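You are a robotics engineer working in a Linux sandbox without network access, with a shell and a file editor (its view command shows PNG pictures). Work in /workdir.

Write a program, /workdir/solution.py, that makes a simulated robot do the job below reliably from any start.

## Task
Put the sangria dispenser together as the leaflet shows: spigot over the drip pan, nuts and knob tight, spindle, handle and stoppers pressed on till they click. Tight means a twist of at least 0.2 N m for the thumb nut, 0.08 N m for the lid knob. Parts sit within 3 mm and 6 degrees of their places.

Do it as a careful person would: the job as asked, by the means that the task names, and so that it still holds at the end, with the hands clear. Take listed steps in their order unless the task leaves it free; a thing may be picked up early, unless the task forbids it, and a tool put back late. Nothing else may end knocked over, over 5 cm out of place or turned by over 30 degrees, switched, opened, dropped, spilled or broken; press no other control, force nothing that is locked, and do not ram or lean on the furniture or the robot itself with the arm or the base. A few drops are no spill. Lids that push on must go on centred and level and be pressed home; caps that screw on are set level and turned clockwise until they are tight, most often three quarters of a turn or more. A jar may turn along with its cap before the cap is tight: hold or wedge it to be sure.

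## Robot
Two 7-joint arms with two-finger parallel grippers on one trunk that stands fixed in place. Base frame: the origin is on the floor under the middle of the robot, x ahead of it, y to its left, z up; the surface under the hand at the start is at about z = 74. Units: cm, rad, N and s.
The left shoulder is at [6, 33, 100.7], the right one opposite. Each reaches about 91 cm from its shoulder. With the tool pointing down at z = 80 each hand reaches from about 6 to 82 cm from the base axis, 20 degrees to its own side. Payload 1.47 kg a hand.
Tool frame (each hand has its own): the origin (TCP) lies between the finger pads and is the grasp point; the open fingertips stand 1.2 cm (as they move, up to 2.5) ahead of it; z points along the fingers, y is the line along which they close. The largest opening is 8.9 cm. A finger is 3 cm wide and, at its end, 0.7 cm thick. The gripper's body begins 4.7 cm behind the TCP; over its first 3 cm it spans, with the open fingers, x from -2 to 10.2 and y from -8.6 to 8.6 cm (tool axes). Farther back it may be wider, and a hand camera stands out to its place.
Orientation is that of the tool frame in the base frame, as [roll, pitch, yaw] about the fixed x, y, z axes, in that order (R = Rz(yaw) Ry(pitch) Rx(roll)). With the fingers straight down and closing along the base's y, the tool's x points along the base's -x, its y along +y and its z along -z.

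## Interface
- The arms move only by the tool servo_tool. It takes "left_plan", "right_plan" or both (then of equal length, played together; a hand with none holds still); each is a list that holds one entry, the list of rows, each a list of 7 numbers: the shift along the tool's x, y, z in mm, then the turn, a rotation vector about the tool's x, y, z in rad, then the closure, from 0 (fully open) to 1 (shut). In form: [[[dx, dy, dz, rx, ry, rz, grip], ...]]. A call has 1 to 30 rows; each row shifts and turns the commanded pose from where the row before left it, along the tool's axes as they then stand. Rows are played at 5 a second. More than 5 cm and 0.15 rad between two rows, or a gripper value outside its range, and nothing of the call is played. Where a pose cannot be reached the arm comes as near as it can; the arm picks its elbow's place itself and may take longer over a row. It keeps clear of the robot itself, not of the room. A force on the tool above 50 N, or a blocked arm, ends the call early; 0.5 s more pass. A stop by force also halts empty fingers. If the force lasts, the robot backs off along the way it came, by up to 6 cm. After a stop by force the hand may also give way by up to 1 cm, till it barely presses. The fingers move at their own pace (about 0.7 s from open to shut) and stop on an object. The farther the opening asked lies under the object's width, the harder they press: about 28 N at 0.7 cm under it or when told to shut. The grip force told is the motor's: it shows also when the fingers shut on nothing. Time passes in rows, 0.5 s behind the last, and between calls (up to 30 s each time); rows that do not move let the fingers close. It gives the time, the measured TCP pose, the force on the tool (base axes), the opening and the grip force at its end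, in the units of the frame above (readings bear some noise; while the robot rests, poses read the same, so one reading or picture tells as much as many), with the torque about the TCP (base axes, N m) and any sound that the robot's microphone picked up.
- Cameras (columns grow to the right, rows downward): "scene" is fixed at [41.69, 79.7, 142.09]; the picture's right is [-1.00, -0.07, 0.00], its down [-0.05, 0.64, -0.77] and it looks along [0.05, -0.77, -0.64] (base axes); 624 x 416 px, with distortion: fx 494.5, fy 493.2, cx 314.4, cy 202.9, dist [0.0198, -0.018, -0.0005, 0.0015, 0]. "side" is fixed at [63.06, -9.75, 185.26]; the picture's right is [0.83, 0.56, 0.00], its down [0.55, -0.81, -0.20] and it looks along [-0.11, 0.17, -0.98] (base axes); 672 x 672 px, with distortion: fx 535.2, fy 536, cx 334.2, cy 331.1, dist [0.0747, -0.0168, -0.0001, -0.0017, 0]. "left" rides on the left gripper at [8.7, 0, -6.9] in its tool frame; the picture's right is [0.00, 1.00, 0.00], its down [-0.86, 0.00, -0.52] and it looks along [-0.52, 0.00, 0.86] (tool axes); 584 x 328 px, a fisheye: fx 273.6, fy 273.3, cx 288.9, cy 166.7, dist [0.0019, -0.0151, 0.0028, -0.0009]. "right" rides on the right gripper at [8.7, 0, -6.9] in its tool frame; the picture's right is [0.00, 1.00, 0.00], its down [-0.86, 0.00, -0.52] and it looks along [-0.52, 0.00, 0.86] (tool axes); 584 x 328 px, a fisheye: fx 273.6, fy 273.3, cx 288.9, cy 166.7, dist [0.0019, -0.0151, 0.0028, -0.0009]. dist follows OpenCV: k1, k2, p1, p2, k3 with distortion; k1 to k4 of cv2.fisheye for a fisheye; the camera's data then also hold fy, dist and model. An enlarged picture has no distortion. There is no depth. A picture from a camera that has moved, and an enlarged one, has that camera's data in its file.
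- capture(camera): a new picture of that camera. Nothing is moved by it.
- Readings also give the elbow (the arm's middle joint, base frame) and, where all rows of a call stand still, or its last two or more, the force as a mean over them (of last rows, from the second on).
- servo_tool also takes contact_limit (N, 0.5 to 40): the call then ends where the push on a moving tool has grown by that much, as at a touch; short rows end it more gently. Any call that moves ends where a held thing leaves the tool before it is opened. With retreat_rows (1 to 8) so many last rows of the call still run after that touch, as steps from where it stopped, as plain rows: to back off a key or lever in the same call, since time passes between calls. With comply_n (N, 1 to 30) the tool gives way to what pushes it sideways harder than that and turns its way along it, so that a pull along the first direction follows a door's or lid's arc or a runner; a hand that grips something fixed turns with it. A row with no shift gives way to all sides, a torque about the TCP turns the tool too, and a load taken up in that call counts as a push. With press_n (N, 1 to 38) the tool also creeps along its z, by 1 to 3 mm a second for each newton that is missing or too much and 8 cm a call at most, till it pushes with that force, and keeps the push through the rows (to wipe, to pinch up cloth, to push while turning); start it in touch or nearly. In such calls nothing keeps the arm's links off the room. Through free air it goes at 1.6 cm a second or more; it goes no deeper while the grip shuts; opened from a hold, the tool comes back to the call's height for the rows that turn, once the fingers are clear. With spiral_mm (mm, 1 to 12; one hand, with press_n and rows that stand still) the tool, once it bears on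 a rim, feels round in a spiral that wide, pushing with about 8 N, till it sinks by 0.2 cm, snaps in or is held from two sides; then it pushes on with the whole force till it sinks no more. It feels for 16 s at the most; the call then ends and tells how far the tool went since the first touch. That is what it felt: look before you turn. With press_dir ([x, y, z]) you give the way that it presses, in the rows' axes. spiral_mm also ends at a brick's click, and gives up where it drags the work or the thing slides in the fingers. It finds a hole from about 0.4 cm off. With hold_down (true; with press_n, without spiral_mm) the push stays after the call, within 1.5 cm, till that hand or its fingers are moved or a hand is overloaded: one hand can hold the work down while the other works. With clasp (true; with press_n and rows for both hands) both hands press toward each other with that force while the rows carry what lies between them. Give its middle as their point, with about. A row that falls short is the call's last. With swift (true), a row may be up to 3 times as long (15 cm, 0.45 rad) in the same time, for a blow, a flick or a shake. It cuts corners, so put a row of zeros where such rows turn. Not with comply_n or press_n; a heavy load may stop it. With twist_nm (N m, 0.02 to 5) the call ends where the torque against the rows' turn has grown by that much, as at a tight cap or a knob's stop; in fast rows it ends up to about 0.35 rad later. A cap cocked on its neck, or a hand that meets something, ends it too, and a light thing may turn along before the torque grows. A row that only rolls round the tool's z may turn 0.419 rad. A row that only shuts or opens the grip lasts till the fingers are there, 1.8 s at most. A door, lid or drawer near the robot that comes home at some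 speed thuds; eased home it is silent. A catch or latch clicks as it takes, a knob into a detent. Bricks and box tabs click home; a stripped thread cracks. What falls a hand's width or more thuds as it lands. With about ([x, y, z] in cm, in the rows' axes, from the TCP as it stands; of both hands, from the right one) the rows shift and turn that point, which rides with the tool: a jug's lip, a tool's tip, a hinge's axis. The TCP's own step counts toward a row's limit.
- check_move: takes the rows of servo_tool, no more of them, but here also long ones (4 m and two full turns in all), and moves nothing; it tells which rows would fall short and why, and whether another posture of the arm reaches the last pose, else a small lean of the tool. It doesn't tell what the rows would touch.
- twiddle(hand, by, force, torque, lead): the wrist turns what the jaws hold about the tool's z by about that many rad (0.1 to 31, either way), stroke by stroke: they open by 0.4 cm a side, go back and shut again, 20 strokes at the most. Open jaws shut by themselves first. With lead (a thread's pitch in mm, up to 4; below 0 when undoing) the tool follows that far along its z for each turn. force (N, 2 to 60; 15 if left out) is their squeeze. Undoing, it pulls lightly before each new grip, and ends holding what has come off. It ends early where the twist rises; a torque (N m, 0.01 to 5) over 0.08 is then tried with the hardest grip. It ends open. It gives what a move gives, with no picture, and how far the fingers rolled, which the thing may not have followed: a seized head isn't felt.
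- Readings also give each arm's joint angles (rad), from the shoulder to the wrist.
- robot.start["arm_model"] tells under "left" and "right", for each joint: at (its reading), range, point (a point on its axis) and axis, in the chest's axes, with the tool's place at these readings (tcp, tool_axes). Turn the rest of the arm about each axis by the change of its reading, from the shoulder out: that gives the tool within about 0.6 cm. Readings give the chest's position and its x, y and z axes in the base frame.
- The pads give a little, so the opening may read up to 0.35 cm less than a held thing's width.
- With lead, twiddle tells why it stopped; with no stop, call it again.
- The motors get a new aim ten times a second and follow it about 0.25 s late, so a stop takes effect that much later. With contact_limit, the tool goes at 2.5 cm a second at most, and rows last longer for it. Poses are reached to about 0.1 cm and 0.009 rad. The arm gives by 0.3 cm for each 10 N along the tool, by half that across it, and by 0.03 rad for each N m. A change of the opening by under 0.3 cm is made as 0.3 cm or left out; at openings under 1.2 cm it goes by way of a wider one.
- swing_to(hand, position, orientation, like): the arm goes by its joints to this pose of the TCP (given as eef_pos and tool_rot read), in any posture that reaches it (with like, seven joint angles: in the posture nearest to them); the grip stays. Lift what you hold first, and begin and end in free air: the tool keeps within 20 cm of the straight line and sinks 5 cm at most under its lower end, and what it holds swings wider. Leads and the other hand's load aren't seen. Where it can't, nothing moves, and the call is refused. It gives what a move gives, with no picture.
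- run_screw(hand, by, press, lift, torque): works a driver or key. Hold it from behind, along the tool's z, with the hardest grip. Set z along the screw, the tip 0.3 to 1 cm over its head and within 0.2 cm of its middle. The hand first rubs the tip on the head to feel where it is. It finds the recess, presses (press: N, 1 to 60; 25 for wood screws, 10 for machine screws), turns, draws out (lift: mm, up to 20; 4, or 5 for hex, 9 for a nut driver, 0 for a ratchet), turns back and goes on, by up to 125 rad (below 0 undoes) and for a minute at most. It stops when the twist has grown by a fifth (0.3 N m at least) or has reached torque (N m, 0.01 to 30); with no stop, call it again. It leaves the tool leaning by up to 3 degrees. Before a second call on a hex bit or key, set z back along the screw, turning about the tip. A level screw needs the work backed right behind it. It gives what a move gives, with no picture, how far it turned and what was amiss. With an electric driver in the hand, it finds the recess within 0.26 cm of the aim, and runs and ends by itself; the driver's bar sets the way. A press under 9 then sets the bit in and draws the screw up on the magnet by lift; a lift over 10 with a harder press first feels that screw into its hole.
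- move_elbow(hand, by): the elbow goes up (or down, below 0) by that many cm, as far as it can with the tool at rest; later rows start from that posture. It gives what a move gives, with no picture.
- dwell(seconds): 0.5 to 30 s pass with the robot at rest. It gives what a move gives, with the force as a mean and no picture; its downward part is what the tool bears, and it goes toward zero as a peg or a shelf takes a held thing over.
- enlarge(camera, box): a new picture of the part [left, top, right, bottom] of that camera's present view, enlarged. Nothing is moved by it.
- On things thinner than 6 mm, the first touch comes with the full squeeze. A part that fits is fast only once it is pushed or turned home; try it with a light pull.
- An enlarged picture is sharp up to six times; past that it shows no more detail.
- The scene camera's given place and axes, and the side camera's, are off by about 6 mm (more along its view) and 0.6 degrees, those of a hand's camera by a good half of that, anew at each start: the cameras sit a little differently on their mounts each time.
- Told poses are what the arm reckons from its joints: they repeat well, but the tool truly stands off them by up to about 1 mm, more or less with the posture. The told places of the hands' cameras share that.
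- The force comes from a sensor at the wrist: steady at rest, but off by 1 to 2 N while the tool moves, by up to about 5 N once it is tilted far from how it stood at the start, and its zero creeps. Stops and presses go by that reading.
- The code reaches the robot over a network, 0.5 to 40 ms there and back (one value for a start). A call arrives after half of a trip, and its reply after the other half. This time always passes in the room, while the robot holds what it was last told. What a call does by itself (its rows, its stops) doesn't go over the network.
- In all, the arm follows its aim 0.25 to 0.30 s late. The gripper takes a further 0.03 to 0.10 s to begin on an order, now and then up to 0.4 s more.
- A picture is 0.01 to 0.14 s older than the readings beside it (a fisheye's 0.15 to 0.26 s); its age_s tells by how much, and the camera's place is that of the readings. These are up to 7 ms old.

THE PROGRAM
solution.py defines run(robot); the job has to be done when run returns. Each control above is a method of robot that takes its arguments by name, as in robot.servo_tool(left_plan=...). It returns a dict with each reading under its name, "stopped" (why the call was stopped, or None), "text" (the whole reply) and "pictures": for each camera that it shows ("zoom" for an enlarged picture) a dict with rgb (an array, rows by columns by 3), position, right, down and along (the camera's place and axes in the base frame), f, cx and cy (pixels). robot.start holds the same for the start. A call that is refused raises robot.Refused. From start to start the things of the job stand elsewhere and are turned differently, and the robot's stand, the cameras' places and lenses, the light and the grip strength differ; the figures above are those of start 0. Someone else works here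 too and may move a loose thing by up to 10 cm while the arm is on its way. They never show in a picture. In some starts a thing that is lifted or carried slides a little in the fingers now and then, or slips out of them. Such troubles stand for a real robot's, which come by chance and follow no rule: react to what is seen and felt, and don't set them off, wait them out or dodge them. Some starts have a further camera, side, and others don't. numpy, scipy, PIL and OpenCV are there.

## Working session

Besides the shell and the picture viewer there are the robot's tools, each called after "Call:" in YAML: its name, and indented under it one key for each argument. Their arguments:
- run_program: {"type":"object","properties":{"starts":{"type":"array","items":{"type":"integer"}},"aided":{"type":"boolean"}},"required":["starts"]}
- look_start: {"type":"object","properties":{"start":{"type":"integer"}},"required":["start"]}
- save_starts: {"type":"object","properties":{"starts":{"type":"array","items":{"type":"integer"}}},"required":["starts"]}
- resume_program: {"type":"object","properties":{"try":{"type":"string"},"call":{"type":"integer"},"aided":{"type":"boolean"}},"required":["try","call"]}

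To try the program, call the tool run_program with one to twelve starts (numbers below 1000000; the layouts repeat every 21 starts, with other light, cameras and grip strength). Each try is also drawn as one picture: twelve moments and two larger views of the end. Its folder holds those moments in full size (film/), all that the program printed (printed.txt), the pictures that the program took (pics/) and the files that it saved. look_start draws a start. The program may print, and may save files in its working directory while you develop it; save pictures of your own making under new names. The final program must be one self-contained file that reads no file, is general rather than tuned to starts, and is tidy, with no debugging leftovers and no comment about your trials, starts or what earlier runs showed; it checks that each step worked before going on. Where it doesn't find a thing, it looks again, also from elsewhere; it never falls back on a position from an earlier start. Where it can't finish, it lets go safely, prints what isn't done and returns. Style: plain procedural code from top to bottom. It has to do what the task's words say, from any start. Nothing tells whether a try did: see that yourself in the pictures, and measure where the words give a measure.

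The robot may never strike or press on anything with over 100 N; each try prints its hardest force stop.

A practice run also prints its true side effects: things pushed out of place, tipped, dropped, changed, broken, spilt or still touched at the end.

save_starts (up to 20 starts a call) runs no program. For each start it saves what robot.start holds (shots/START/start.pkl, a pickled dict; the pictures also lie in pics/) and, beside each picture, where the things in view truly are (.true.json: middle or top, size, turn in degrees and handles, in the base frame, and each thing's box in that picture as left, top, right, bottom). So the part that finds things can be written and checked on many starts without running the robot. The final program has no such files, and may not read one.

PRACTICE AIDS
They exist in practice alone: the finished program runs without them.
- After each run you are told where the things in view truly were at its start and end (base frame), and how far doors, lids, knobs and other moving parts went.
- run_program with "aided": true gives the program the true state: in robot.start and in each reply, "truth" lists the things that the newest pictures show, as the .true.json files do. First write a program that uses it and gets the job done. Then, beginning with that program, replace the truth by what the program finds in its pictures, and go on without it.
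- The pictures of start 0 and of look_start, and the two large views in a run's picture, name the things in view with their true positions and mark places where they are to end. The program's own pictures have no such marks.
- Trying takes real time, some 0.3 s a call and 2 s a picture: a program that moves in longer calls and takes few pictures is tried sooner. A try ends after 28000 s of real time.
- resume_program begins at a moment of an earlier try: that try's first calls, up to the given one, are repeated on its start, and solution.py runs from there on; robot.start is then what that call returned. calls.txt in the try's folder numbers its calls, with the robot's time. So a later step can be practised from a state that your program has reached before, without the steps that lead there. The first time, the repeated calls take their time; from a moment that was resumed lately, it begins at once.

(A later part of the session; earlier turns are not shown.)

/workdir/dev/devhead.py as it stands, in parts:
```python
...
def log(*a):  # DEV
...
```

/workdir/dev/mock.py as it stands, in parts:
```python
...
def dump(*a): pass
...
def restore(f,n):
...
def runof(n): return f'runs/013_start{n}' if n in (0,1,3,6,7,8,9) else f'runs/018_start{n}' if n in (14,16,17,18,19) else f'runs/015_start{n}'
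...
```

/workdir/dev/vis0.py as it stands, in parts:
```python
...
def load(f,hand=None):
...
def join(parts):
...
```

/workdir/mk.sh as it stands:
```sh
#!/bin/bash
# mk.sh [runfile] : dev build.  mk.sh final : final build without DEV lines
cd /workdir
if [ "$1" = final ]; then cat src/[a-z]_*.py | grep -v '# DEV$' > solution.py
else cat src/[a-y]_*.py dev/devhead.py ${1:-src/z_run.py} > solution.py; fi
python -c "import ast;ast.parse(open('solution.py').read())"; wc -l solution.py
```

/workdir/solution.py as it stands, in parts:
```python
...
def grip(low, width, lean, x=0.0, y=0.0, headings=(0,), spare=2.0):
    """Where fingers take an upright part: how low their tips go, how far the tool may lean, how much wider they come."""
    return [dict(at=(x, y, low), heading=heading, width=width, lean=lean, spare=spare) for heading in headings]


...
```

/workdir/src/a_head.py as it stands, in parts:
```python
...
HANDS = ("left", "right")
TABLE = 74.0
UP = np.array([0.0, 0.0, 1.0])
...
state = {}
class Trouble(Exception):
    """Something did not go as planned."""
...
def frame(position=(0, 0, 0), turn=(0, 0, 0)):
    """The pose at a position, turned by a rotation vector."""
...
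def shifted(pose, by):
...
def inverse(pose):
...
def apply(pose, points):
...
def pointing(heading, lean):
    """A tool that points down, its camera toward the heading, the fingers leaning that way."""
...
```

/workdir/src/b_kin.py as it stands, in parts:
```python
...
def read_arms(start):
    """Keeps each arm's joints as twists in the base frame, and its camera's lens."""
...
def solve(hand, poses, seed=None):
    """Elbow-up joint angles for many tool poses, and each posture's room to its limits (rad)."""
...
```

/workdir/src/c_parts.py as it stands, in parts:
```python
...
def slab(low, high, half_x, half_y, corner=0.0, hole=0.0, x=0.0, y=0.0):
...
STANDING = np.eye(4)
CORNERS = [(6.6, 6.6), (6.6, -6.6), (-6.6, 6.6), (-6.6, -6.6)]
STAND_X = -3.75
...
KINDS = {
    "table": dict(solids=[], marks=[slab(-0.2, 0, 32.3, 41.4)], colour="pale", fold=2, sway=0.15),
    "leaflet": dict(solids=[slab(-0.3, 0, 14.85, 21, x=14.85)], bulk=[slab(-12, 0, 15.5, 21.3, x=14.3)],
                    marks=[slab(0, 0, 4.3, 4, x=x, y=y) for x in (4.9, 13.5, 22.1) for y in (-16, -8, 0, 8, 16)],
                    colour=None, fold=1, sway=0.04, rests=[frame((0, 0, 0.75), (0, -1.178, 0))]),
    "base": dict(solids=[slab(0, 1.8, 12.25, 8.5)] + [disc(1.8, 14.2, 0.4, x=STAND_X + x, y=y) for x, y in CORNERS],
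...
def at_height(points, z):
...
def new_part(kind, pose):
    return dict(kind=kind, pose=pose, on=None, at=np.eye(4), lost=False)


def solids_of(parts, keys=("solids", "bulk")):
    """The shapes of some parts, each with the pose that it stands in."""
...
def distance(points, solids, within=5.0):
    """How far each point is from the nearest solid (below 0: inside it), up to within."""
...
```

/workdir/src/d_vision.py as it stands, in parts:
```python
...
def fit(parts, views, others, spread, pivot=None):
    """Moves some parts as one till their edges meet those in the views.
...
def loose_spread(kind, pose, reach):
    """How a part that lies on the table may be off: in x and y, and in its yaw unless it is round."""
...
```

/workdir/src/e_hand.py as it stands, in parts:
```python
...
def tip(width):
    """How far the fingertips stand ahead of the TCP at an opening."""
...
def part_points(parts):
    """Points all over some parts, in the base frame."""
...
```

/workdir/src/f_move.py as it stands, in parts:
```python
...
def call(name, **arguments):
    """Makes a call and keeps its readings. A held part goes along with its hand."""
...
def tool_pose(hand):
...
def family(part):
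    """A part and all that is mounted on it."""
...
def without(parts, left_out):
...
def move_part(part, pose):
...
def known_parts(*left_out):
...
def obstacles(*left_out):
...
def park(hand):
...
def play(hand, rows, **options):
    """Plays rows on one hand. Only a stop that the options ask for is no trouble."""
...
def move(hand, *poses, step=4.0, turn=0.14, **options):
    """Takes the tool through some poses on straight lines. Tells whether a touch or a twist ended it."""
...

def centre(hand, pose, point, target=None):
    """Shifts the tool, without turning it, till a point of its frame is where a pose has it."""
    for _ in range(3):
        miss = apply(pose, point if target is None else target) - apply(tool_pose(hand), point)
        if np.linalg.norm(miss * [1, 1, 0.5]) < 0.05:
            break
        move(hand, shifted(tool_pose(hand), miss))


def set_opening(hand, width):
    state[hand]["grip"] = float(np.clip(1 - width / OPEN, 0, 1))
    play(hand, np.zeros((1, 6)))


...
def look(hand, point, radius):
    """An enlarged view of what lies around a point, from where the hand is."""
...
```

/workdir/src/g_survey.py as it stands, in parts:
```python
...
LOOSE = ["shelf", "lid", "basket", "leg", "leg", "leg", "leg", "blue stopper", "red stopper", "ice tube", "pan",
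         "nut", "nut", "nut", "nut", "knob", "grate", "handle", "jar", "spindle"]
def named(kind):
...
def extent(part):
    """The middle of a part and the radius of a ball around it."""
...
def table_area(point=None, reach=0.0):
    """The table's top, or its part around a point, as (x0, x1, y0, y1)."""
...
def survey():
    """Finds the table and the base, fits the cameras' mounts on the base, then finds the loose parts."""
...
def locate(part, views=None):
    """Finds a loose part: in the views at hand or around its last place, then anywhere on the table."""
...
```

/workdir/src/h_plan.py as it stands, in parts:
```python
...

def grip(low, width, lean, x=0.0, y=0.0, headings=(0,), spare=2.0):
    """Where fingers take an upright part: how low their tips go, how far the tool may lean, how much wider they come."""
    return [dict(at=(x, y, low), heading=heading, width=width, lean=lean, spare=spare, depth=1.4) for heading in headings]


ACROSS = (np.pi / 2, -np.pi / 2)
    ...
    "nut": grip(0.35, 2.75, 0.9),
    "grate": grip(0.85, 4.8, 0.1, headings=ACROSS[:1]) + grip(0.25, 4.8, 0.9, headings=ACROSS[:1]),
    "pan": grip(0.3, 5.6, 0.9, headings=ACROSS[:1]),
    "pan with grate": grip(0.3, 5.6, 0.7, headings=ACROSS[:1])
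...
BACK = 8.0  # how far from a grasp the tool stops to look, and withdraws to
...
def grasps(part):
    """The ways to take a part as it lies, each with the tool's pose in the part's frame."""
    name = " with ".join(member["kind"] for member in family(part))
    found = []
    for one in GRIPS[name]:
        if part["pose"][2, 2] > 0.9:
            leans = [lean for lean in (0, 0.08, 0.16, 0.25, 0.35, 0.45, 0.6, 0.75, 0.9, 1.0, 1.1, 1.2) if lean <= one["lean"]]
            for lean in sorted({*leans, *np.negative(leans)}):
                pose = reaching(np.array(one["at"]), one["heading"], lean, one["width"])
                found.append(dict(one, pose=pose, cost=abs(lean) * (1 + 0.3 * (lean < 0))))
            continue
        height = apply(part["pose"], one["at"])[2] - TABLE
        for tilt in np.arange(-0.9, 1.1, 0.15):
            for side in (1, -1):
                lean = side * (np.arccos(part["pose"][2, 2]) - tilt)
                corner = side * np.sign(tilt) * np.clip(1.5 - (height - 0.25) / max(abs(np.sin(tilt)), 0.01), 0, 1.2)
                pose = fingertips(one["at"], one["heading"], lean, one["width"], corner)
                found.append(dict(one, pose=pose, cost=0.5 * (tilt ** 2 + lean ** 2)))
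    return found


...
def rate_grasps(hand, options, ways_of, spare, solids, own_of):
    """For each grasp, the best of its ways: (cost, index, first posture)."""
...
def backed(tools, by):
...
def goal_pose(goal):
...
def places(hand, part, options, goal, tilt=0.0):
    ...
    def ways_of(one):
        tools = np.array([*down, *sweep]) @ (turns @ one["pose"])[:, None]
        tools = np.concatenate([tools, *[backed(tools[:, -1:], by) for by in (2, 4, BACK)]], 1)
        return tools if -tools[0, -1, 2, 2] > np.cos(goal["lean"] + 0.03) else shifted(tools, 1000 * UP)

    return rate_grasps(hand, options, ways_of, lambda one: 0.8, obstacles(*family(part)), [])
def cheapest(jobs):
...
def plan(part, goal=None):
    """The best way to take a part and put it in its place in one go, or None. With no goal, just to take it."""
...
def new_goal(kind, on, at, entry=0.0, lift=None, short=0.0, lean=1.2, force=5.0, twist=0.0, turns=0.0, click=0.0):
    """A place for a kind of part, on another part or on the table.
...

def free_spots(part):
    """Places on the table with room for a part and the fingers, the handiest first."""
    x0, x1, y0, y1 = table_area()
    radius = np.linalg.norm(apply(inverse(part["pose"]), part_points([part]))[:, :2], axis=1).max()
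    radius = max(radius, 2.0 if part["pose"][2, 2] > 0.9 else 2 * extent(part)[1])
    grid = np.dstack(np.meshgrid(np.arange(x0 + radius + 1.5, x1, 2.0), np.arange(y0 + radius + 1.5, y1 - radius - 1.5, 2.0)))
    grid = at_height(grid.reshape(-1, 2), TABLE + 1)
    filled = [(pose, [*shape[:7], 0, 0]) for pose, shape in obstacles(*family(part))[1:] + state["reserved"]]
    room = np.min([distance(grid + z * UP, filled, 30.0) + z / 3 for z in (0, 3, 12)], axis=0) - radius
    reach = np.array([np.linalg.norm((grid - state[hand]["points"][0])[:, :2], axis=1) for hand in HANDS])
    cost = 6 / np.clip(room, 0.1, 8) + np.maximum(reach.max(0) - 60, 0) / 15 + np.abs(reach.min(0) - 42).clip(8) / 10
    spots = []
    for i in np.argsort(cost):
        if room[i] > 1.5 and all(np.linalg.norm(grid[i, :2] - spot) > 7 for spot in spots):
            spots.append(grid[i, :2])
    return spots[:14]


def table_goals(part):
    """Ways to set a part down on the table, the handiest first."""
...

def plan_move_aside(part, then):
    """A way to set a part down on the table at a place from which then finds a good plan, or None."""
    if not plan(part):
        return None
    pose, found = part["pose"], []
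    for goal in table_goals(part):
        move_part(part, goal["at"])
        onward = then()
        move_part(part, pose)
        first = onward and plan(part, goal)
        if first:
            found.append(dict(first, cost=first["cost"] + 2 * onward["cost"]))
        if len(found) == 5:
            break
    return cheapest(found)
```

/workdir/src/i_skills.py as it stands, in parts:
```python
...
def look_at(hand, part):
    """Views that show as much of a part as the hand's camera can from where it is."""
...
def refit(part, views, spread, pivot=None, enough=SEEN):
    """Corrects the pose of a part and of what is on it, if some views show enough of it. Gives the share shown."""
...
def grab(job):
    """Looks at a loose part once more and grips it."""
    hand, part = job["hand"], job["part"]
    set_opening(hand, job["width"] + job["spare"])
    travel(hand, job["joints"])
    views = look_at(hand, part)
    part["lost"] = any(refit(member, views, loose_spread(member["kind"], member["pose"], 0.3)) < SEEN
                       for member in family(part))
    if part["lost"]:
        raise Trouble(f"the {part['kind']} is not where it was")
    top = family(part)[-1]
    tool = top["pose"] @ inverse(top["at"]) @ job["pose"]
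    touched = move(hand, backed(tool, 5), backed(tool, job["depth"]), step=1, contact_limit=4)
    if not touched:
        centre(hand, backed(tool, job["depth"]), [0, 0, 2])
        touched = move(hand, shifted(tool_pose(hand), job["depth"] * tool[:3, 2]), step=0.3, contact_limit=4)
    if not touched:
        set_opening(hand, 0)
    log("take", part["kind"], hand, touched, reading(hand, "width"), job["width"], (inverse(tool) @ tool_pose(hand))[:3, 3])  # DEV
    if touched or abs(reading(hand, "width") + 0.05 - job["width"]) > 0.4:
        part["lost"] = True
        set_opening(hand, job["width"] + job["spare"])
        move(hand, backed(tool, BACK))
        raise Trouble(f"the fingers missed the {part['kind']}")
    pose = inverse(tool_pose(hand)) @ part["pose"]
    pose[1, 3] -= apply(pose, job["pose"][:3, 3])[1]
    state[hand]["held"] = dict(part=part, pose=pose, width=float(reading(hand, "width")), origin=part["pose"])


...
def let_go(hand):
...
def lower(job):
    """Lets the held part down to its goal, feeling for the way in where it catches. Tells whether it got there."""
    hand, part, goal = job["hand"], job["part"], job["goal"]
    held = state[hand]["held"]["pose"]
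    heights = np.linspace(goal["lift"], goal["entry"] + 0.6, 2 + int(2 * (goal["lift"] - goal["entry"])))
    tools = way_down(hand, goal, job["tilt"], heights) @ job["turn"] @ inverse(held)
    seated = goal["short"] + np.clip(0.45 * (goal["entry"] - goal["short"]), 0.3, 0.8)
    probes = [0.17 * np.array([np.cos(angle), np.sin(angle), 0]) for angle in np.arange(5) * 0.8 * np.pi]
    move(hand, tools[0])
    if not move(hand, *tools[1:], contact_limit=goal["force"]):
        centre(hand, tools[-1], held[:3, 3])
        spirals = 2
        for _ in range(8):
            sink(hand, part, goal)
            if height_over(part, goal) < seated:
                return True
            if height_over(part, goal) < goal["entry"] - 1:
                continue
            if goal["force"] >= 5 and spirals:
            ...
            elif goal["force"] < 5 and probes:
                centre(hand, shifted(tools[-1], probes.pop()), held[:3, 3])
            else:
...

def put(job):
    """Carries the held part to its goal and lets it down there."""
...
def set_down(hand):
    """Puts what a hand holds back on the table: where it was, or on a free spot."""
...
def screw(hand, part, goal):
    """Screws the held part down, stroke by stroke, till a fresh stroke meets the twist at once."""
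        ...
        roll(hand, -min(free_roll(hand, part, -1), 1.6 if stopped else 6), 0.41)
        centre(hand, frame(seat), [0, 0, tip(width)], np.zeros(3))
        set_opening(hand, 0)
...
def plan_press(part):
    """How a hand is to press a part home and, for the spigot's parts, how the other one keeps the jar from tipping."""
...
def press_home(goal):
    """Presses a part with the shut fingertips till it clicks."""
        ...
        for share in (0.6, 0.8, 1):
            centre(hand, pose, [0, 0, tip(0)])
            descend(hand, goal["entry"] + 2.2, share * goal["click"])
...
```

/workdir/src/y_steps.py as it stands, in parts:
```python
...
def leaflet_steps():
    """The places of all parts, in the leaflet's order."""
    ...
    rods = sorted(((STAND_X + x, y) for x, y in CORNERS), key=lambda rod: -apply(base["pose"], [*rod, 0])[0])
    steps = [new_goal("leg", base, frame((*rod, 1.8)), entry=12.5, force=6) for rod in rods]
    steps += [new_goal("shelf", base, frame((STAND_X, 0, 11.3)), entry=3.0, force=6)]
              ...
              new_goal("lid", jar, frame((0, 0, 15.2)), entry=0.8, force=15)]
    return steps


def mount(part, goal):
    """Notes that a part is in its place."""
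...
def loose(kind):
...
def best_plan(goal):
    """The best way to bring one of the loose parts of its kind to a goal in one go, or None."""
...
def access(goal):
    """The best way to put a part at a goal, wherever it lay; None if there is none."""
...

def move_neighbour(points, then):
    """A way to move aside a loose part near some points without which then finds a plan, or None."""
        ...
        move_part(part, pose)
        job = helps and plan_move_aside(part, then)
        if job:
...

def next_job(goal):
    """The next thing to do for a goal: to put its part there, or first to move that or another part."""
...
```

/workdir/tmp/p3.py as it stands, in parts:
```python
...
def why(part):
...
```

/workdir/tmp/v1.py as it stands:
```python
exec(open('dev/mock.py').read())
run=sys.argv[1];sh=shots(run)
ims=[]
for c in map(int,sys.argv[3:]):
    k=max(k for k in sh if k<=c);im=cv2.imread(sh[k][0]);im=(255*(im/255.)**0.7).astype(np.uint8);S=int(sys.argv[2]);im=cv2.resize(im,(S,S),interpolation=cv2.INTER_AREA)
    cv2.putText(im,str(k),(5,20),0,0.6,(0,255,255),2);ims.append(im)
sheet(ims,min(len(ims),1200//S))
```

```bash
cd /workdir && python - <<'EOF'
def sub(f,a,b):
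    s=open(f).read();assert a in s,(f,a);open(f,'w').write(s.replace(a,b))
f='/workdir/src/f_move.py'
sub(f,'''def centre(hand, pose, point, target=None):
    """Shifts the tool, without turning it, till a point of its frame is where a pose has it."""
    for _ in range(3):
        miss = apply(pose, point if target is None else target) - apply(tool_pose(hand), point)''','''def centre(hand, point, target):
    """Shifts the tool, without turning it, till a point of its frame is at a target."""
    for _ in range(3):
        miss = target - apply(tool_pose(hand), point)''')
sub(f,'''    play(hand, np.zeros((1, 6)))
''','''    call("servo_tool", **{hand + "_plan": [[[0, 0, 0, 0, 0, 0, state[hand]["grip"]]]]})
''')
f='/workdir/src/i_skills.py'
sub(f,'''centre(hand, backed(tool, job["depth"]), [0, 0, 2])''','''centre(hand, [0, 0, 1.4], tool[:3, 3])''')
sub(f,'backed(tool, job["depth"])','backed(tool, 1.4)')
sub(f,'job["depth"] * tool','1.4 * tool')
sub('/workdir/src/h_plan.py',', depth=1.4)',')')
sub(f,'centre(hand, tools[-1], held[:3, 3])','centre(hand, held[:3, 3], over)')
sub(f,'centre(hand, shifted(tools[-1], probes.pop()), held[:3, 3])','centre(hand, held[:3, 3], over + probes.pop())')
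sub(f,'''    seated = goal''','''    over = goal_pose(goal)[:3, 3] + heights[-1] * UP
    seated = goal''')
sub(f,'centre(hand, frame(seat), [0, 0, tip(width)], np.zeros(3))','centre(hand, [0, 0, tip(width)], seat)')
sub(f,'centre(hand, pose, [0, 0, tip(0)])','centre(hand, [0, 0, tip(0)], apply(pose, [0, 0, tip(0)]))')
f='/workdir/src/y_steps.py';s=open(f).read()
s=s[:s.index('def next_job')]+'''def clear_away(part, then):
    """A way to move a part aside, or first one that keeps the hands from it; None if there is none."""
    if plan(part):
        return plan_move_aside(part, then) or plan_move_aside(part, lambda: plan(part))
    return move_neighbour([part["pose"][:3, 3]], lambda: plan(part))


def next_job(goal):
    """The next thing to do for a goal: to put its part there, or first to move that or another part."""
    parts, host = loose(goal["kind"]), goal["on"]
    if not access(goal):
        parts = [host] if host["on"] is None and host["kind"] in LOOSE else []
        then, places = (lambda: access(goal)), [goal_pose(goal)[:3, 3]]
    else:
        job = best_plan(goal)
        if job:
            return job
        then, places = (lambda: best_plan(goal)), [part["pose"][:3, 3] for part in parts]
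    for part in parts:
        job = plan(part) and plan_move_aside(part, then)
        if job:
            return job
    job = move_neighbour(places, then) or parts and clear_away(parts[0], then)
    if not job:
        raise Trouble(f"there is no way to bring the {goal['kind']} to its place")
    return job


def foresee(steps, kind, question):
    """The answer to a question about the next goal of a kind, asked as things will stand when its turn comes."""
    things = state["parts"] + steps
    saved = [dict(thing) for thing in things]
    for goal in steps:
        if goal["part"] is None and goal["kind"] == kind:
            break
        if goal["part"] is None:
            mount(loose(goal["kind"])[0], goal)
    answer = question(goal)
    for thing, was in zip(things, saved):
        thing.update(was)
    return answer


def base_place():
    """Where the base is to stand: so near that upright tools reach its rods, and that it cuts no part off."""
    base, parts = named("base")[0], state["parts"]
    pose = base["pose"]
    rods = apply(pose, [(STAND_X + x, y, 0) for x, y in CORNERS])
    far = cdist(rods[:, :2], [state[hand]["points"][0][:2] for hand in HANDS]).min(1).max()
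    room = min(part_points([base])[:, 0].min() - table_area()[0] - 1, 11)
    places = [shifted(pose, [-by, 0, 0]) for by in (min(1.1 * (far - 65), room) * (far > 67), room)]
    behind = [part for part in parts if part["kind"] in LOOSE and part["pose"][0, 3] > pose[0, 3]]
    cut_off = [0, 0]
    for i, place in enumerate(places):
        for part in behind:
            state["parts"] = [new_part("base", place), *(one for one in parts if one["kind"] == "leaflet"), part]
            cut_off[i] += not plan(part)
        behind *= cut_off[i] > 0
    state["parts"] = parts
    return places[cut_off[1] < cut_off[0]]


def plan_slide(base, goal):
    """The best way to slide the base to a goal, or None."""
    options, shift, jobs = grasps(base), (goal["at"] - base["pose"])[:3, 3], []

    def ways_of(one):
        tool = base["pose"] @ one["pose"]
        return np.array([[backed(tool, BACK), backed(tool, 4), *(shifted(tool, share * shift) for share in (0, 0.3, 0.7, 1)),
                          backed(shifted(tool, shift), BACK)]])

    for hand in HANDS:
        rated = rate_grasps(hand, options, ways_of, lambda one: one["spare"], obstacles(base), solids_of([base]))
        jobs += [dict(one, part=base, goal=goal, hand=hand, joints=joints, cost=cost + one["cost"])
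                 for one, (cost, _, joints) in zip(options, rated)]
    return cheapest(jobs)


def first_job(steps):
    """The next thing to do before the stand is built: to bring the base nearer, and the parts that it would cut off."""
    base, goal = named("base")[0], steps[0]
    parts = [part for part in known_parts() if part["kind"] in LOOSE]

    def rescue(part):
        return clear_away(part, lambda: foresee(steps, part["kind"], lambda later: plan(part, later)))

    if np.linalg.norm((goal["at"] - base["pose"])[:2, 3]) > 1.5:
        state["reserved"] = [(pose, slab(0, 1.8, 13.3, 9.5, x=1.0)) for pose in (base["pose"], goal["at"])]
        ahead = [part for part in parts if distance(part_points([part]), state["reserved"][1:]).min() < 0
                 and distance(part_points([part]), solids_of([new_part("base", goal["at"])])).min() < 2.5]
        job = rescue(ahead[0]) if ahead else plan_slide(base, goal) or move_neighbour(
            [apply(goal["at"], [12, 0, 0])], lambda: plan_slide(base, goal))
        if job:
            return job
    state["reserved"], goal["at"] = [], base["pose"]
    for part in [part for part in parts if not part["judged"]]:
        later = foresee(steps, part["kind"], lambda _: plan(part))
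        now = later and later["cost"] > 1.6 and plan(part)
        job = (not later or now and later["cost"] > now["cost"] + 0.7) and rescue(part)
        part["judged"] = not job or job["part"] is part
        if job:
            return job
    return None
'''
s=s.replace('''    steps = [new_goal("leg"''','''    steps = [new_goal("base", None, base_place())]
    steps += [new_goal("leg"''')
s=s.replace('''job = helps and plan_move_aside(part, then)''','''job = helps and plan(part) and plan_move_aside(part, then)''')
open(f,'w').write(s)
sub('/workdir/src/h_plan.py','''    if not plan(part):
        return None
    pose, found''','''    pose, found''')
sub('/workdir/src/c_parts.py','lost=False)','lost=False, judged=False)')
EOF
cat > tmp/p2.py <<'EOF'
exec(open('dev/mock.py').read())
def fix(n):
    restore(runof(n)+'/survey.pkl',n);state['reserved']=[]
    for p in state['parts']:p.update(at=np.eye(4),judged=False,lost=False)
    table=state['table'][0]['pose'];state['room']=state['room'][:2]+[(table, slab(0, high, 33, 50, y=side * far)) for side in (-1, 1) for high, far in ((3.5, 97), (10, 103))]
    if n==14:
        named('handle')[0]['pose']=frame((33.7,-15.3,74),(0,0,-0.785))@KINDS['handle']['rests'][0]
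if sys.argv[0].endswith('p2.py'):
  for n in map(int,sys.argv[1:]):
    fix(n);out=[];t0=time.time();steps=leaflet_steps();last=None
    try:
      for _ in range(12):
        t=time.time();j=first_job(steps)
        if not j:break
        d=np.linalg.norm((j['part']['pose']-j['goal']['at'])[:2,3])
        move_part(j['part'],j['goal']['at']);out.append(f"<{j['part']['kind'][:5]} {d:.0f} {time.time()-t:.0f}s>")
      mount(named('base')[0],steps[0])
      for g in steps[1:]:
        for _ in range(5):
            t=time.time();j=next_job(g)
            if j['goal'] is g:
                mount(j['part'],g)
                if j['cost']>2:out.append(f"{g['kind'][:4]}:{j['hand'][0]}{j['cost']:.1f}")
                break
            move_part(j['part'],j['goal']['at']);out.append(f"({j['part']['kind'][:5]} {time.time()-t:.0f}s)")
        else: out.append('LOOP')
        if g['click']:
            for h in HANDS: state['read'][h+'_width']=0
            p=plan_press(g['part']);a=np.arccos(min(1,-p['pose'][2,2]))
            if a>0.05: out.append(f"P{g['kind'][0]}{a:.1f}")
    except Trouble as e: out.append(str(e).upper())
    print(n,' '.join(out[0:]),round(time.time()-t0),flush=True)
EOF
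export OMP_NUM_THREADS=1 OPENBLAS_NUM_THREADS=1; (timeout 560 python tmp/p2.py 0 1 2 3 4 5 6 7 8 9 > tmp/o1 2>&1 & timeout 560 python tmp/p2.py 13 15 17 10 11 12 14 16 18 19 > tmp/o2 2>&1; wait); cat tmp/o1 tmp/o2
```

```text
0 (nut 9s) THERE IS NO WAY TO BRING THE HANDLE TO ITS PLACE 35
1 <nut 26 6s> <spind 30 1s> <base 7 0s> (baske 11s) (lid 1s) 46
2 <pan 22 1s> <spind 30 1s> <base 10 0s> <ice t 24 11s> THERE IS NO WAY TO BRING THE GRATE TO ITS PLACE 29
3 (nut 4s) spin:r2.2 (handl 1s) (lid 3s) 41
4 <blue  48 7s> ice :r2.1 (lid 2s) 38
5 <leg 23 11s> <base 9 0s> THERE IS NO WAY TO BRING THE SPINDLE TO ITS PLACE 83
6 (nut 4s) (ice t 15s) (baske 10s) (lid 2s) 57
7 <nut 21 5s> <nut 41 6s> <base 3 0s> (nut 7s) (lid 1s) (knob 4s) 49
8 (lid 2s) 29
9 <blue  48 6s> ice :r2.0 (lid 2s) 31
13 <knob 39 9s> THERE IS NO WAY TO BRING THE NUT TO ITS PLACE 19
15 THERE IS NO WAY TO BRING THE SPINDLE TO ITS PLACE 21
17 (nut 6s) (grate 1s) THERE IS NO WAY TO BRING THE SPINDLE TO ITS PLACE 36
10 (nut 8s) (nut 5s) (pan 1s) (spind 1s) (knob 7s) 56
11 <spind 46 5s> (grate 1s) (lid 2s) 31
12 (lid 1s) 31
14 <base 3 0s> <spind 45 4s> (lid 1s) 27
16 <leg 29 8s> <spind 41 1s> <base 5 0s> (nut 9s) (ice t 8s) bask:r2.0 (lid 1s) 52
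18 <blue  39 6s> <nut 28 6s> <base 7 0s> <grate 4 4s> (handl 1s) (red s 3s) (lid 1s) 42
19 <base 3 0s> (grate 1s) (ice t 8s) (spind 5s) (handl 1s) (lid 2s) 50
```

```bash
cd /workdir && cat > tmp/p5.py <<'EOF'
import sys
exec(open('tmp/p2.py').read())
exec(open('tmp/p3.py').read().split('\n',1)[1].split("for n,kind")[0])
c=lambda j:j and round(j['cost'],2)
for n,kind in ((0,'handle'),(5,'spindle'),(15,'spindle'),(17,'spindle'),(2,'grate')):
    fix(n);steps=leaflet_steps();move_part(named('base')[0],steps[0]['at']);p=named(kind)[0]
    print(n,kind,p['pose'][:2,3],p['pose'][:2,2],'now',c(plan(p)),'later',c(foresee(steps,kind,lambda g:plan(p))))
    if not plan(p): why(p)
    else:
        pose=p['pose'];ok=0
        for i,g in enumerate(table_goals(p)):
            ok+=bool(plan(p,g))
            if i>20:break
        print('   can be set down',ok,'of',i+1, {k:v for k,v in plan(p).items() if k in('hand','cost','pose')})
fix(13);steps=leaflet_steps();b=named('base')[0];print(b['pose'][:2,3],steps[0]['at'][:2,3],c(plan_slide(b,steps[0])))
state["reserved"] = [(pose, slab(0, 1.8, 13.3, 9.5, x=1.0)) for pose in (b["pose"], steps[0]["at"])]
p=named('pan')[0];print(c(plan(p)));why(p)
EOF
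python tmp/p5.py 2>&1| sed 's/np.float64//g'
```

```text
<string>:11: RuntimeWarning: invalid value encountered in arccos
0 handle [67.954  6.699] [ 0.825 -0.563] now 1.9 later None
   can be set down 0 of 22 {'pose': array([[ 0.05 ,  0.   ,  0.999, -2.496],
       [ 0.   , -1.   ,  0.   , -0.   ],
       [ 0.999,  0.   , -0.05 ,  1.825],
       [ 0.   ,  0.   ,  0.   ,  1.   ]]), 'cost': (1.902662093099858), 'hand': 'left'}
5 spindle [ 77.651 -16.67 ] [-0.96  0.13] now 0.94 later 1.23
   can be set down 8 of 22 {'pose': array([[-0.751, -0.   ,  0.66 , -1.645],
       [-0.   ,  1.   ,  0.   , -0.   ],
       [-0.66 ,  0.   , -0.751,  3.722],
       [ 0.   ,  0.   ,  0.   ,  1.   ]]), 'cost': (0.9422311974879004), 'hand': 'right'}
15 spindle [74.047 -6.635] [-0.943  0.221] now None later None
   left [(1.05, -0.31, 0.32, -1.73, 3.0, 0.38), (0.9, -0.31, 0.34, -1.9, 2.83, 0.24), (0.9, -0.31, 0.34, -2.09, 2.83, 0.24)]
   right [(0.0, 0.96, 1.33, -1.13, 3.0, 0.26), (0.0, 0.96, 1.33, -1.2, 3.0, 0.25), (0.15, 0.17, 1.1, -1.63, 3.0, 0.63)]
17 spindle [76.246 -2.332] [-0.695  0.675] now 1.3 later None
   can be set down 0 of 22 {'pose': array([[ 0.523, -0.   ,  0.853, -2.124],
       [-0.   , -1.   , -0.   ,  0.   ],
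       [ 0.853,  0.   , -0.523,  3.152],
       [ 0.   ,  0.   ,  0.   ,  1.   ]]), 'cost': (1.2966275387686466), 'hand': 'left'}
2 grate [80.182  0.729] [0. 0.] now None later None
   left [(0.9, 3.0, 0.49, -4.14, -3.82, -1.0), (0.9, 3.0, 0.49, -4.14, -3.83, -1.0), (0.75, 3.0, 0.54, 3.0, 3.0, -1.0)]
   right [(0.9, 3.0, 0.49, 3.0, 2.25, 0.07), (0.9, 3.0, 0.49, -1.98, 2.25, 0.07), (nan, 3.0, 1.24, 3.0, -0.88, -1.0)]
[64.533 -3.276] [54.023 -3.276] 0.51
0.33
   left [(nan, 1.12, 0.79, 3.0, 3.0, 0.69), (nan, 1.12, 0.79, 3.0, 3.0, 0.74), (0.08, 1.14, 0.79, 3.0, 3.0, 0.83)]
   right [(nan, 1.12, 0.79, 3.0, 3.0, 0.53), (nan, 1.12, 0.79, 3.0, 3.0, 0.53), (0.08, 1.14, 0.79, 3.0, 3.0, 0.47)]
```

```bash
cd /workdir && python - <<'EOF'
def sub(f,a,b):
    s=open(f).read();assert a in s,(f,a);open(f,'w').write(s.replace(a,b))
f='/workdir/src/h_plan.py'
sub(f,'''        return tools if -tools[0, -1, 2, 2] > np.cos(goal["lean"] + 0.03) else shifted(tools, 1000 * UP)
''','''        return shifted(tools, 1000 * UP * (-tools[:, -1:, 2, 2:3] < np.cos(goal["lean"] + 0.03)))
''')
sub(f,'''grip(0.25, 4.8, 0.9, headings=ACROSS[:1]),''','''grip(0.25, 4.8, 0.9, headings=ACROSS[:1])
    + grip(0.25, 4.8, 1.1, y=2.8, headings=ACROSS[:1], cost=1),''')
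sub(f,'''def grip(low, width, lean, x=0.0, y=0.0, headings=(0,), spare=2.0):''','''def grip(low, width, lean, x=0.0, y=0.0, headings=(0,), spare=2.0, cost=0.0):''')
sub(f,'spare=spare) for heading','spare=spare, cost=cost) for heading')
sub(f,'cost=abs(lean) * (1 + 0.3 * (lean < 0))','cost=one["cost"] + abs(lean) * (1 + 0.3 * (lean < 0))')
f='/workdir/src/y_steps.py';s=open(f).read()
i=s.index('def move_neighbour');j=s.index('def next_job')
s=s[:i]+'''def loose_parts():
    return [part for part in known_parts() if part["on"] is None and part["kind"] in LOOSE]


def imagine_gone(parts, question):
    """The answer to a question, asked as if some parts were not on the table."""
    for part in parts:
        move_part(part, shifted(part["pose"], -50 * UP))
    answer = question()
    for part in parts:
        move_part(part, shifted(part["pose"], 50 * UP))
    return answer


def move_neighbour(points, then, keep=()):
    """A way to move aside one of the loose parts near some points that keep then from finding a plan, or None."""
    near = sorted(without(loose_parts(), keep), key=lambda part: cdist(part_points([part]), points).min())[:6]
    if not imagine_gone(near, then):
        return None
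    for part in sorted(near[::-1], key=lambda part: extent(part)[1] < 8):
        if imagine_gone(without(near, [part]), then):
            near = without(near, [part])
    for part in near:
        job = plan(part) and plan_move_aside(part, lambda: imagine_gone(without(near, [part]), then))
        if job:
            return job
    return None


def clear_away(part, then):
    """A way to move a part aside, or first one that keeps the hands from it; None if there is none."""
    if plan(part):
        return plan_move_aside(part, then) or plan_move_aside(part, lambda: plan(part))
    return move_neighbour([part["pose"][:3, 3]], lambda: plan(part), [part])


'''+s[j:]
s=s.replace('move_neighbour(places, then) or parts','move_neighbour(places, then, [host, *loose(goal["kind"])]) or parts')
i=s.index('def base_place');j=s.index('def plan_slide')
s=s[:i]+'''def cut_off(steps, part):
    """Whether the finished steps will keep the hands from a part, even with its neighbours out of the way."""
    return not foresee(steps, part["kind"], lambda _: imagine_gone(without(loose_parts(), [part]), lambda: plan(part)))


def place_base(steps):
    """Sets where the base is to stand: so near that upright tools reach its rods, and the parts behind it."""
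    base, goal = named("base")[0], steps[0]
    rods = apply(base["pose"], [(STAND_X + x, y, 0) for x, y in CORNERS])
    far = cdist(rods[:, :2], [state[hand]["points"][0][:2] for hand in HANDS]).min(1).max()
    most = min(part_points([base])[:, 0].min() - table_area()[0] - 1, 11)
    places = [shifted(base["pose"], [-by, 0, 0]) for by in (min(1.1 * (far - 65), most) * (far > 67), most)]
    stuck = [part for part in loose_parts() if part["pose"][0, 3] > base["pose"][0, 3] and not plan(part)]
    counts = []
    for goal["at"] in places:
        counts.append(sum(cut_off(steps, part) and not foresee(steps, "leg", lambda _: plan(part)) for part in stuck))
    goal["at"] = places[np.argmin(counts)]


'''+s[j:]
s=s.replace('base_place())]','base["pose"])]').replace('''    return steps
''','''    place_base(steps)
    return steps
''')
s=s.replace('''    parts = [part for part in known_parts() if part["kind"] in LOOSE]

''','''    parts = loose_parts()

''')
s=s.replace('job = (not later or now and later["cost"] > now["cost"] + 0.7) and rescue(part)','job = (now and later["cost"] > now["cost"] + 0.7 or not later and cut_off(steps, part)) and rescue(part)')
open(f,'w').write(s)
EOF
cat > tmp/p6.py <<'EOF'
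import sys
exec(open('tmp/p2.py').read())
fix(13);steps=leaflet_steps();b=named('base')[0]
state["reserved"] = [(pose, slab(0, 1.8, 13.3, 9.5, x=1.0)) for pose in (b["pose"], steps[0]["at"])]
p=named('pan')[0];print(free_spots(p))
EOF
export OMP_NUM_THREADS=1 OPENBLAS_NUM_THREADS=1; python tmp/p6.py; (timeout 560 python tmp/p2.py 0 2 5 > tmp/o1 2>&1 & timeout 560 python tmp/p2.py 13 15 17 > tmp/o2 2>&1; wait); cat tmp/o1 tmp/o2
```

```text
[array([ 97.001, -23.569])]
0 <handl 32 5s> (nut 9s) (lid 2s) 39
2 <pan 22 1s> <spind 30 1s> <base 10 0s> THERE IS NO WAY TO BRING THE GRATE TO ITS PLACE 20
5 <leg 23 10s> <base 9 0s> (spind 1s) (handl 1s) (lid 2s) 47
13 <knob 39 9s> THERE IS NO WAY TO BRING THE NUT TO ITS PLACE 18
15 <nut 47 6s> <base 11 0s> (lid 2s) 38
17 <spind 30 5s> (nut 6s) (grate 1s) (handl 1s) (lid 2s) 40
```

```bash
cd /workdir && python - <<'EOF'
f='/workdir/src/h_plan.py';s=open(f).read()
i=s.index('def free_spots');j=s.index('def plan_move_aside')
s=s[:i]+'''def free_spots(radius, solids):
    """Places on the table with room for a part and the fingers, the handiest first."""
    x0, x1, y0, y1 = table_area()
    grid = np.dstack(np.meshgrid(np.arange(x0 + radius + 2.5, x1, 2.0), np.arange(y0 + radius + 2.5, y1 - radius - 2.5, 2.0)))
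    grid = at_height(grid.reshape(-1, 2), TABLE + 1)
    room = np.min([distance(grid + z * UP, solids, 30.0) + z / 3 for z in (0, 3, 12)], axis=0) - radius
    reach = np.array([np.linalg.norm((grid - state[hand]["points"][0])[:, :2], axis=1) for hand in HANDS])
    cost = 6 / np.clip(room, 0.1, 8) + np.maximum(reach.max(0) - 60, 0) / 15 + np.abs(reach.min(0) - 42).clip(8) / 10
    spots = []
    for i in np.argsort(cost):
        if room[i] > 1.5 and reach[:, i].min() < 72 and all(np.linalg.norm(grid[i, :2] - spot) > 6 for spot in spots):
            spots.append(grid[i, :2])
    return spots[:14]


def table_goals(part):
    """Ways to set a part down on the table, the handiest first."""
    shape, area = KINDS[part["kind"]], table_area()
    solids = [(pose, [*solid[:7], 0, 0]) for pose, solid in obstacles(*family(part))[1:] + state["reserved"]]
    points = apply(inverse(part["pose"]), part_points([part]))
    spots = free_spots(max(np.ptp(points[:, :2], axis=0).min() / 2, 2.0), solids)
    rests = shape.get("rests", [STANDING])
    for rest in [rests[0]] + [rest for rest in rests[1:] if abs(rest[2, 2]) < 0.9 and part["pose"][2, 2] < 0.9]:
        span = 2 * np.pi / (shape["fold"] or 1) if shape["fold"] or abs(rest[2, 2]) < 0.9 else 0.1
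        for pose in [frame((*spot, TABLE), (0, 0, yaw)) @ rest for spot in spots for yaw in np.arange(0, span, np.pi / 4)]:
            placed = apply(pose, points)
            inside = (placed[:, :2] > area[0::2] + 1).all() and (placed[:, :2] < area[1::2] - 1).all()
            if inside and distance(placed, solids).min() > 1.2:
                yield new_goal(part["kind"], None, pose, lift=3.0)


'''+s[j:]
open(f,'w').write(s)
EOF
cat > tmp/p6.py <<'EOF'
import sys
exec(open('tmp/p2.py').read())
exec(open('tmp/p3.py').read().split('\n',1)[1].split("for n,kind")[0])
c=lambda j:j and round(j['cost'],2)
fix(2);steps=leaflet_steps();move_part(named('base')[0],steps[0]['at']);p=named('grate')[0]
print(c(plan(p)),c(imagine_gone(without(loose_parts(),[p]),lambda:plan(p))),cut_off(steps,p));why(p)
EOF
export OMP_NUM_THREADS=1 OPENBLAS_NUM_THREADS=1; python tmp/p6.py | sed 's/np.float64//g' & python tmp/p2.py 13; wait
```

```text
None None True
   left [(1.0, 3.0, 0.46, -5.04, -4.09, -1.0), (0.9, 3.0, 0.49, -3.19, -3.41, -1.0), (0.9, 3.0, 0.49, -4.14, -3.82, -1.0)]
   right [(0.9, 3.0, 0.49, 3.0, 2.25, 0.07), (0.75, 3.0, 0.54, -0.03, 3.0, 0.19), (0.9, 3.0, 0.49, -1.98, 3.0, 0.29)]
13 <pan 35 0s> <base 11 0s> (nut 7s) (nut 3s) (ice t 5s) (baske 7s) (lid 1s) (knob 5s) 55<string>:11: RuntimeWarning: invalid value encountered in arccos
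```

```bash
cd /workdir && sed -i 's/grip(0.25, 4.8, 1.1, y=2.8/grip(0.25, 4.8, 1.1, y=-2.8/' src/h_plan.py && cat > src/z_run.py <<'EOF'


def inspect(hand, part, goal):
    """Sees whether a part that was let go stands in its place."""
    host = goal["on"] or part
    views = look_at(hand, part)
    if goal["on"]:
        views.append(look(hand, part["pose"][:3, 3], 12))
    shown = refit(host, views, loose_spread(host["kind"], host["pose"], 0.4), frame(part["pose"][:3, 3]))
    pose, quality = fit([part], views, known_parts(part), [0, 0, 0.6, 0, 0, 0])
    log("check", part["kind"], round(quality, 2), (pose - part["pose"])[:3, 3])  # DEV


def carry_out(job):
    """Takes a part and puts it on another one or on the table. The base is slid."""
    hand, part, goal = job["hand"], job["part"], job["goal"]
    log("JOB", part["kind"], "->", goal["on"] and goal["on"]["kind"], job["hand"], "cost", job["cost"], "tilt", job.get("tilt"), "lean", np.arccos(min(1, -(part["pose"] @ job["pose"])[2, 2])), part["pose"][:3, 3], goal_pose(goal)[:3, 3])  # DEV
    grab(job)
    goal["heard"] = state["heard"]
    if part["kind"] == "base":
        move(hand, shifted(tool_pose(hand), (goal["at"] - part["pose"])[:3, 3]), step=0.5, contact_limit=30)
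        goal["at"] = part["pose"]
    else:
        move(hand, shifted(tool_pose(hand), 4 * UP), step=1)
        put(job)
    try:
        if goal["twist"]:
            screw(hand, part, goal)
    finally:
        let_go(hand)
        if goal["on"]:
            mount(part, goal)
        else:
            move_part(part, goal["at"])
    inspect(hand, part, goal)


def recover():
    """Frees the hands after trouble, and finds the parts that are no longer where they were."""
    for hand in HANDS:
        if state[hand]["held"]:
            set_down(hand)
    for part in state["parts"]:
        if part["lost"]:
            locate(part)


def do_step(goal):
    """Brings a part to its place, with whatever has to be moved for that. Tries again after trouble."""
    troubles = 0
    for _ in range(20):
        try:
            recover()
            if goal["part"] is not None:
                return press_home(goal) if goal["click"] else None
            job = next_job(goal) if goal["on"] else first_job(state["steps"])
            if job:
                carry_out(job)
            else:
                mount(named("base")[0], goal)
        except Trouble as trouble:
            log("TROUBLE", trouble)  # DEV
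            troubles += 1
            if troubles == 3:
                raise
    raise Trouble(f"the {goal['kind']} cannot be brought to its place")


def assemble():
    for i, goal in enumerate(state["steps"]):
        if goal["done"]:
            continue
        dump(f"s{i}")  # DEV
        log("STEP", i, goal["kind"], "cpu", round(_time.process_time()), _time.strftime("%H:%M:%S"))  # DEV
        do_step(goal)
        goal["done"] = True


def run(robot):
    state.update(robot=robot, read=dict(robot.start), heard=0, steps=[])
    read_arms(robot.start)
    for hand, y in zip(HANDS, (48, -48)):
        state[hand]["home"] = solve(hand, shifted(pointing(0, 0.1), [30, y, 114]))[0][0]
    try:
        survey()
        state["steps"] = leaflet_steps()
        assemble()
        for hand in HANDS:
            park(hand)
    except Exception as trouble:
        log(_tb.format_exc())  # DEV
        print("Not done:", trouble)
    dump("end")  # DEV
EOF
export OMP_NUM_THREADS=1 OPENBLAS_NUM_THREADS=1; python tmp/p2.py 2; python - <<'EOF'
import pickle
for n in range(20):
    s=pickle.load(open(f'/workdir/shots/{n}/start.pkl','rb'));print(n,s['left_eef_pos'],end='; ')
EOF
```

```text
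2 <pan 22 1s> <spind 23 1s> <base 10 0s> (grate 2s) (baske 8s) (lid 1s) 39
0 [41.09, 21.28, 109.2]; 1 [46.55, 41.87, 98.67]; 2 [45.22, 32.08, 104.14]; 3 [40.97, 29.18, 105.96]; 4 [43.61, 15.35, 107.13]; 5 [44.27, 13.54, 99.06]; 6 [37.46, 27.15, 109.24]; 7 [39.29, 24.52, 109.23]; 8 [43.52, 15.7, 102.42]; 9 [40.26, 38.16, 107.11]; 10 [37.38, 11.67, 106.77]; 11 [43.58, 15.58, 104.67]; 12 [43.25, 35.5, 105.63]; 13 [58.64, 20.78, 98.66]; 14 [41.7, 20.03, 102.38]; 15 [44.0, 14.35, 100.84]; 16 [39.59, 24.02, 109.08]; 17 [41.58, 20.34, 101.44]; 18 [41.91, 19.59, 106.42]; 19 [39.87, 23.52, 108.27]; 
```

```bash
cd /workdir && cat > dev/e6.py <<'EOF'


PLAN = {3: [1, 2, 3, 4, 5, 6, 7], 12: [1, 2, 3, 4, 5, 12, 13, 14], 8: [1, 2, 3, 4, 5, 12, 13, 14], 18: [0, 10, 11, 19], 10: [10, 11, 15, 16, 17, 18], 0: [15, 16, 17, 18, 19, 20]}
def which(robot):
    return min(range(20), key=lambda n: np.linalg.norm(np.subtract(_pickle.load(open(f"/workdir/shots/{n}/start.pkl", "rb"))["left_eef_pos"], robot.start["left_eef_pos"])))
def assemble():
    for i in PLAN[which(state["robot"])]:
        goal = state["steps"][i]
        dump(f"s{i}")
        log("STEP", i, goal["kind"], "cpu", round(_time.process_time()), _time.strftime("%H:%M:%S"))
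        try:
            do_step(goal)
        except Exception as e:
            log(_tb.format_exc()); print(i, str(e)[:80])
            recover()
EOF
cat src/z_run.py dev/e6.py > tmp/run.py; ./mk.sh tmp/run.py; (sleep 420; top -b -n 2 -d 5 | tail -22 | head -14 > tmp/top.txt) > /dev/null 2>&1 &
```

```text
1841 solution.py
```

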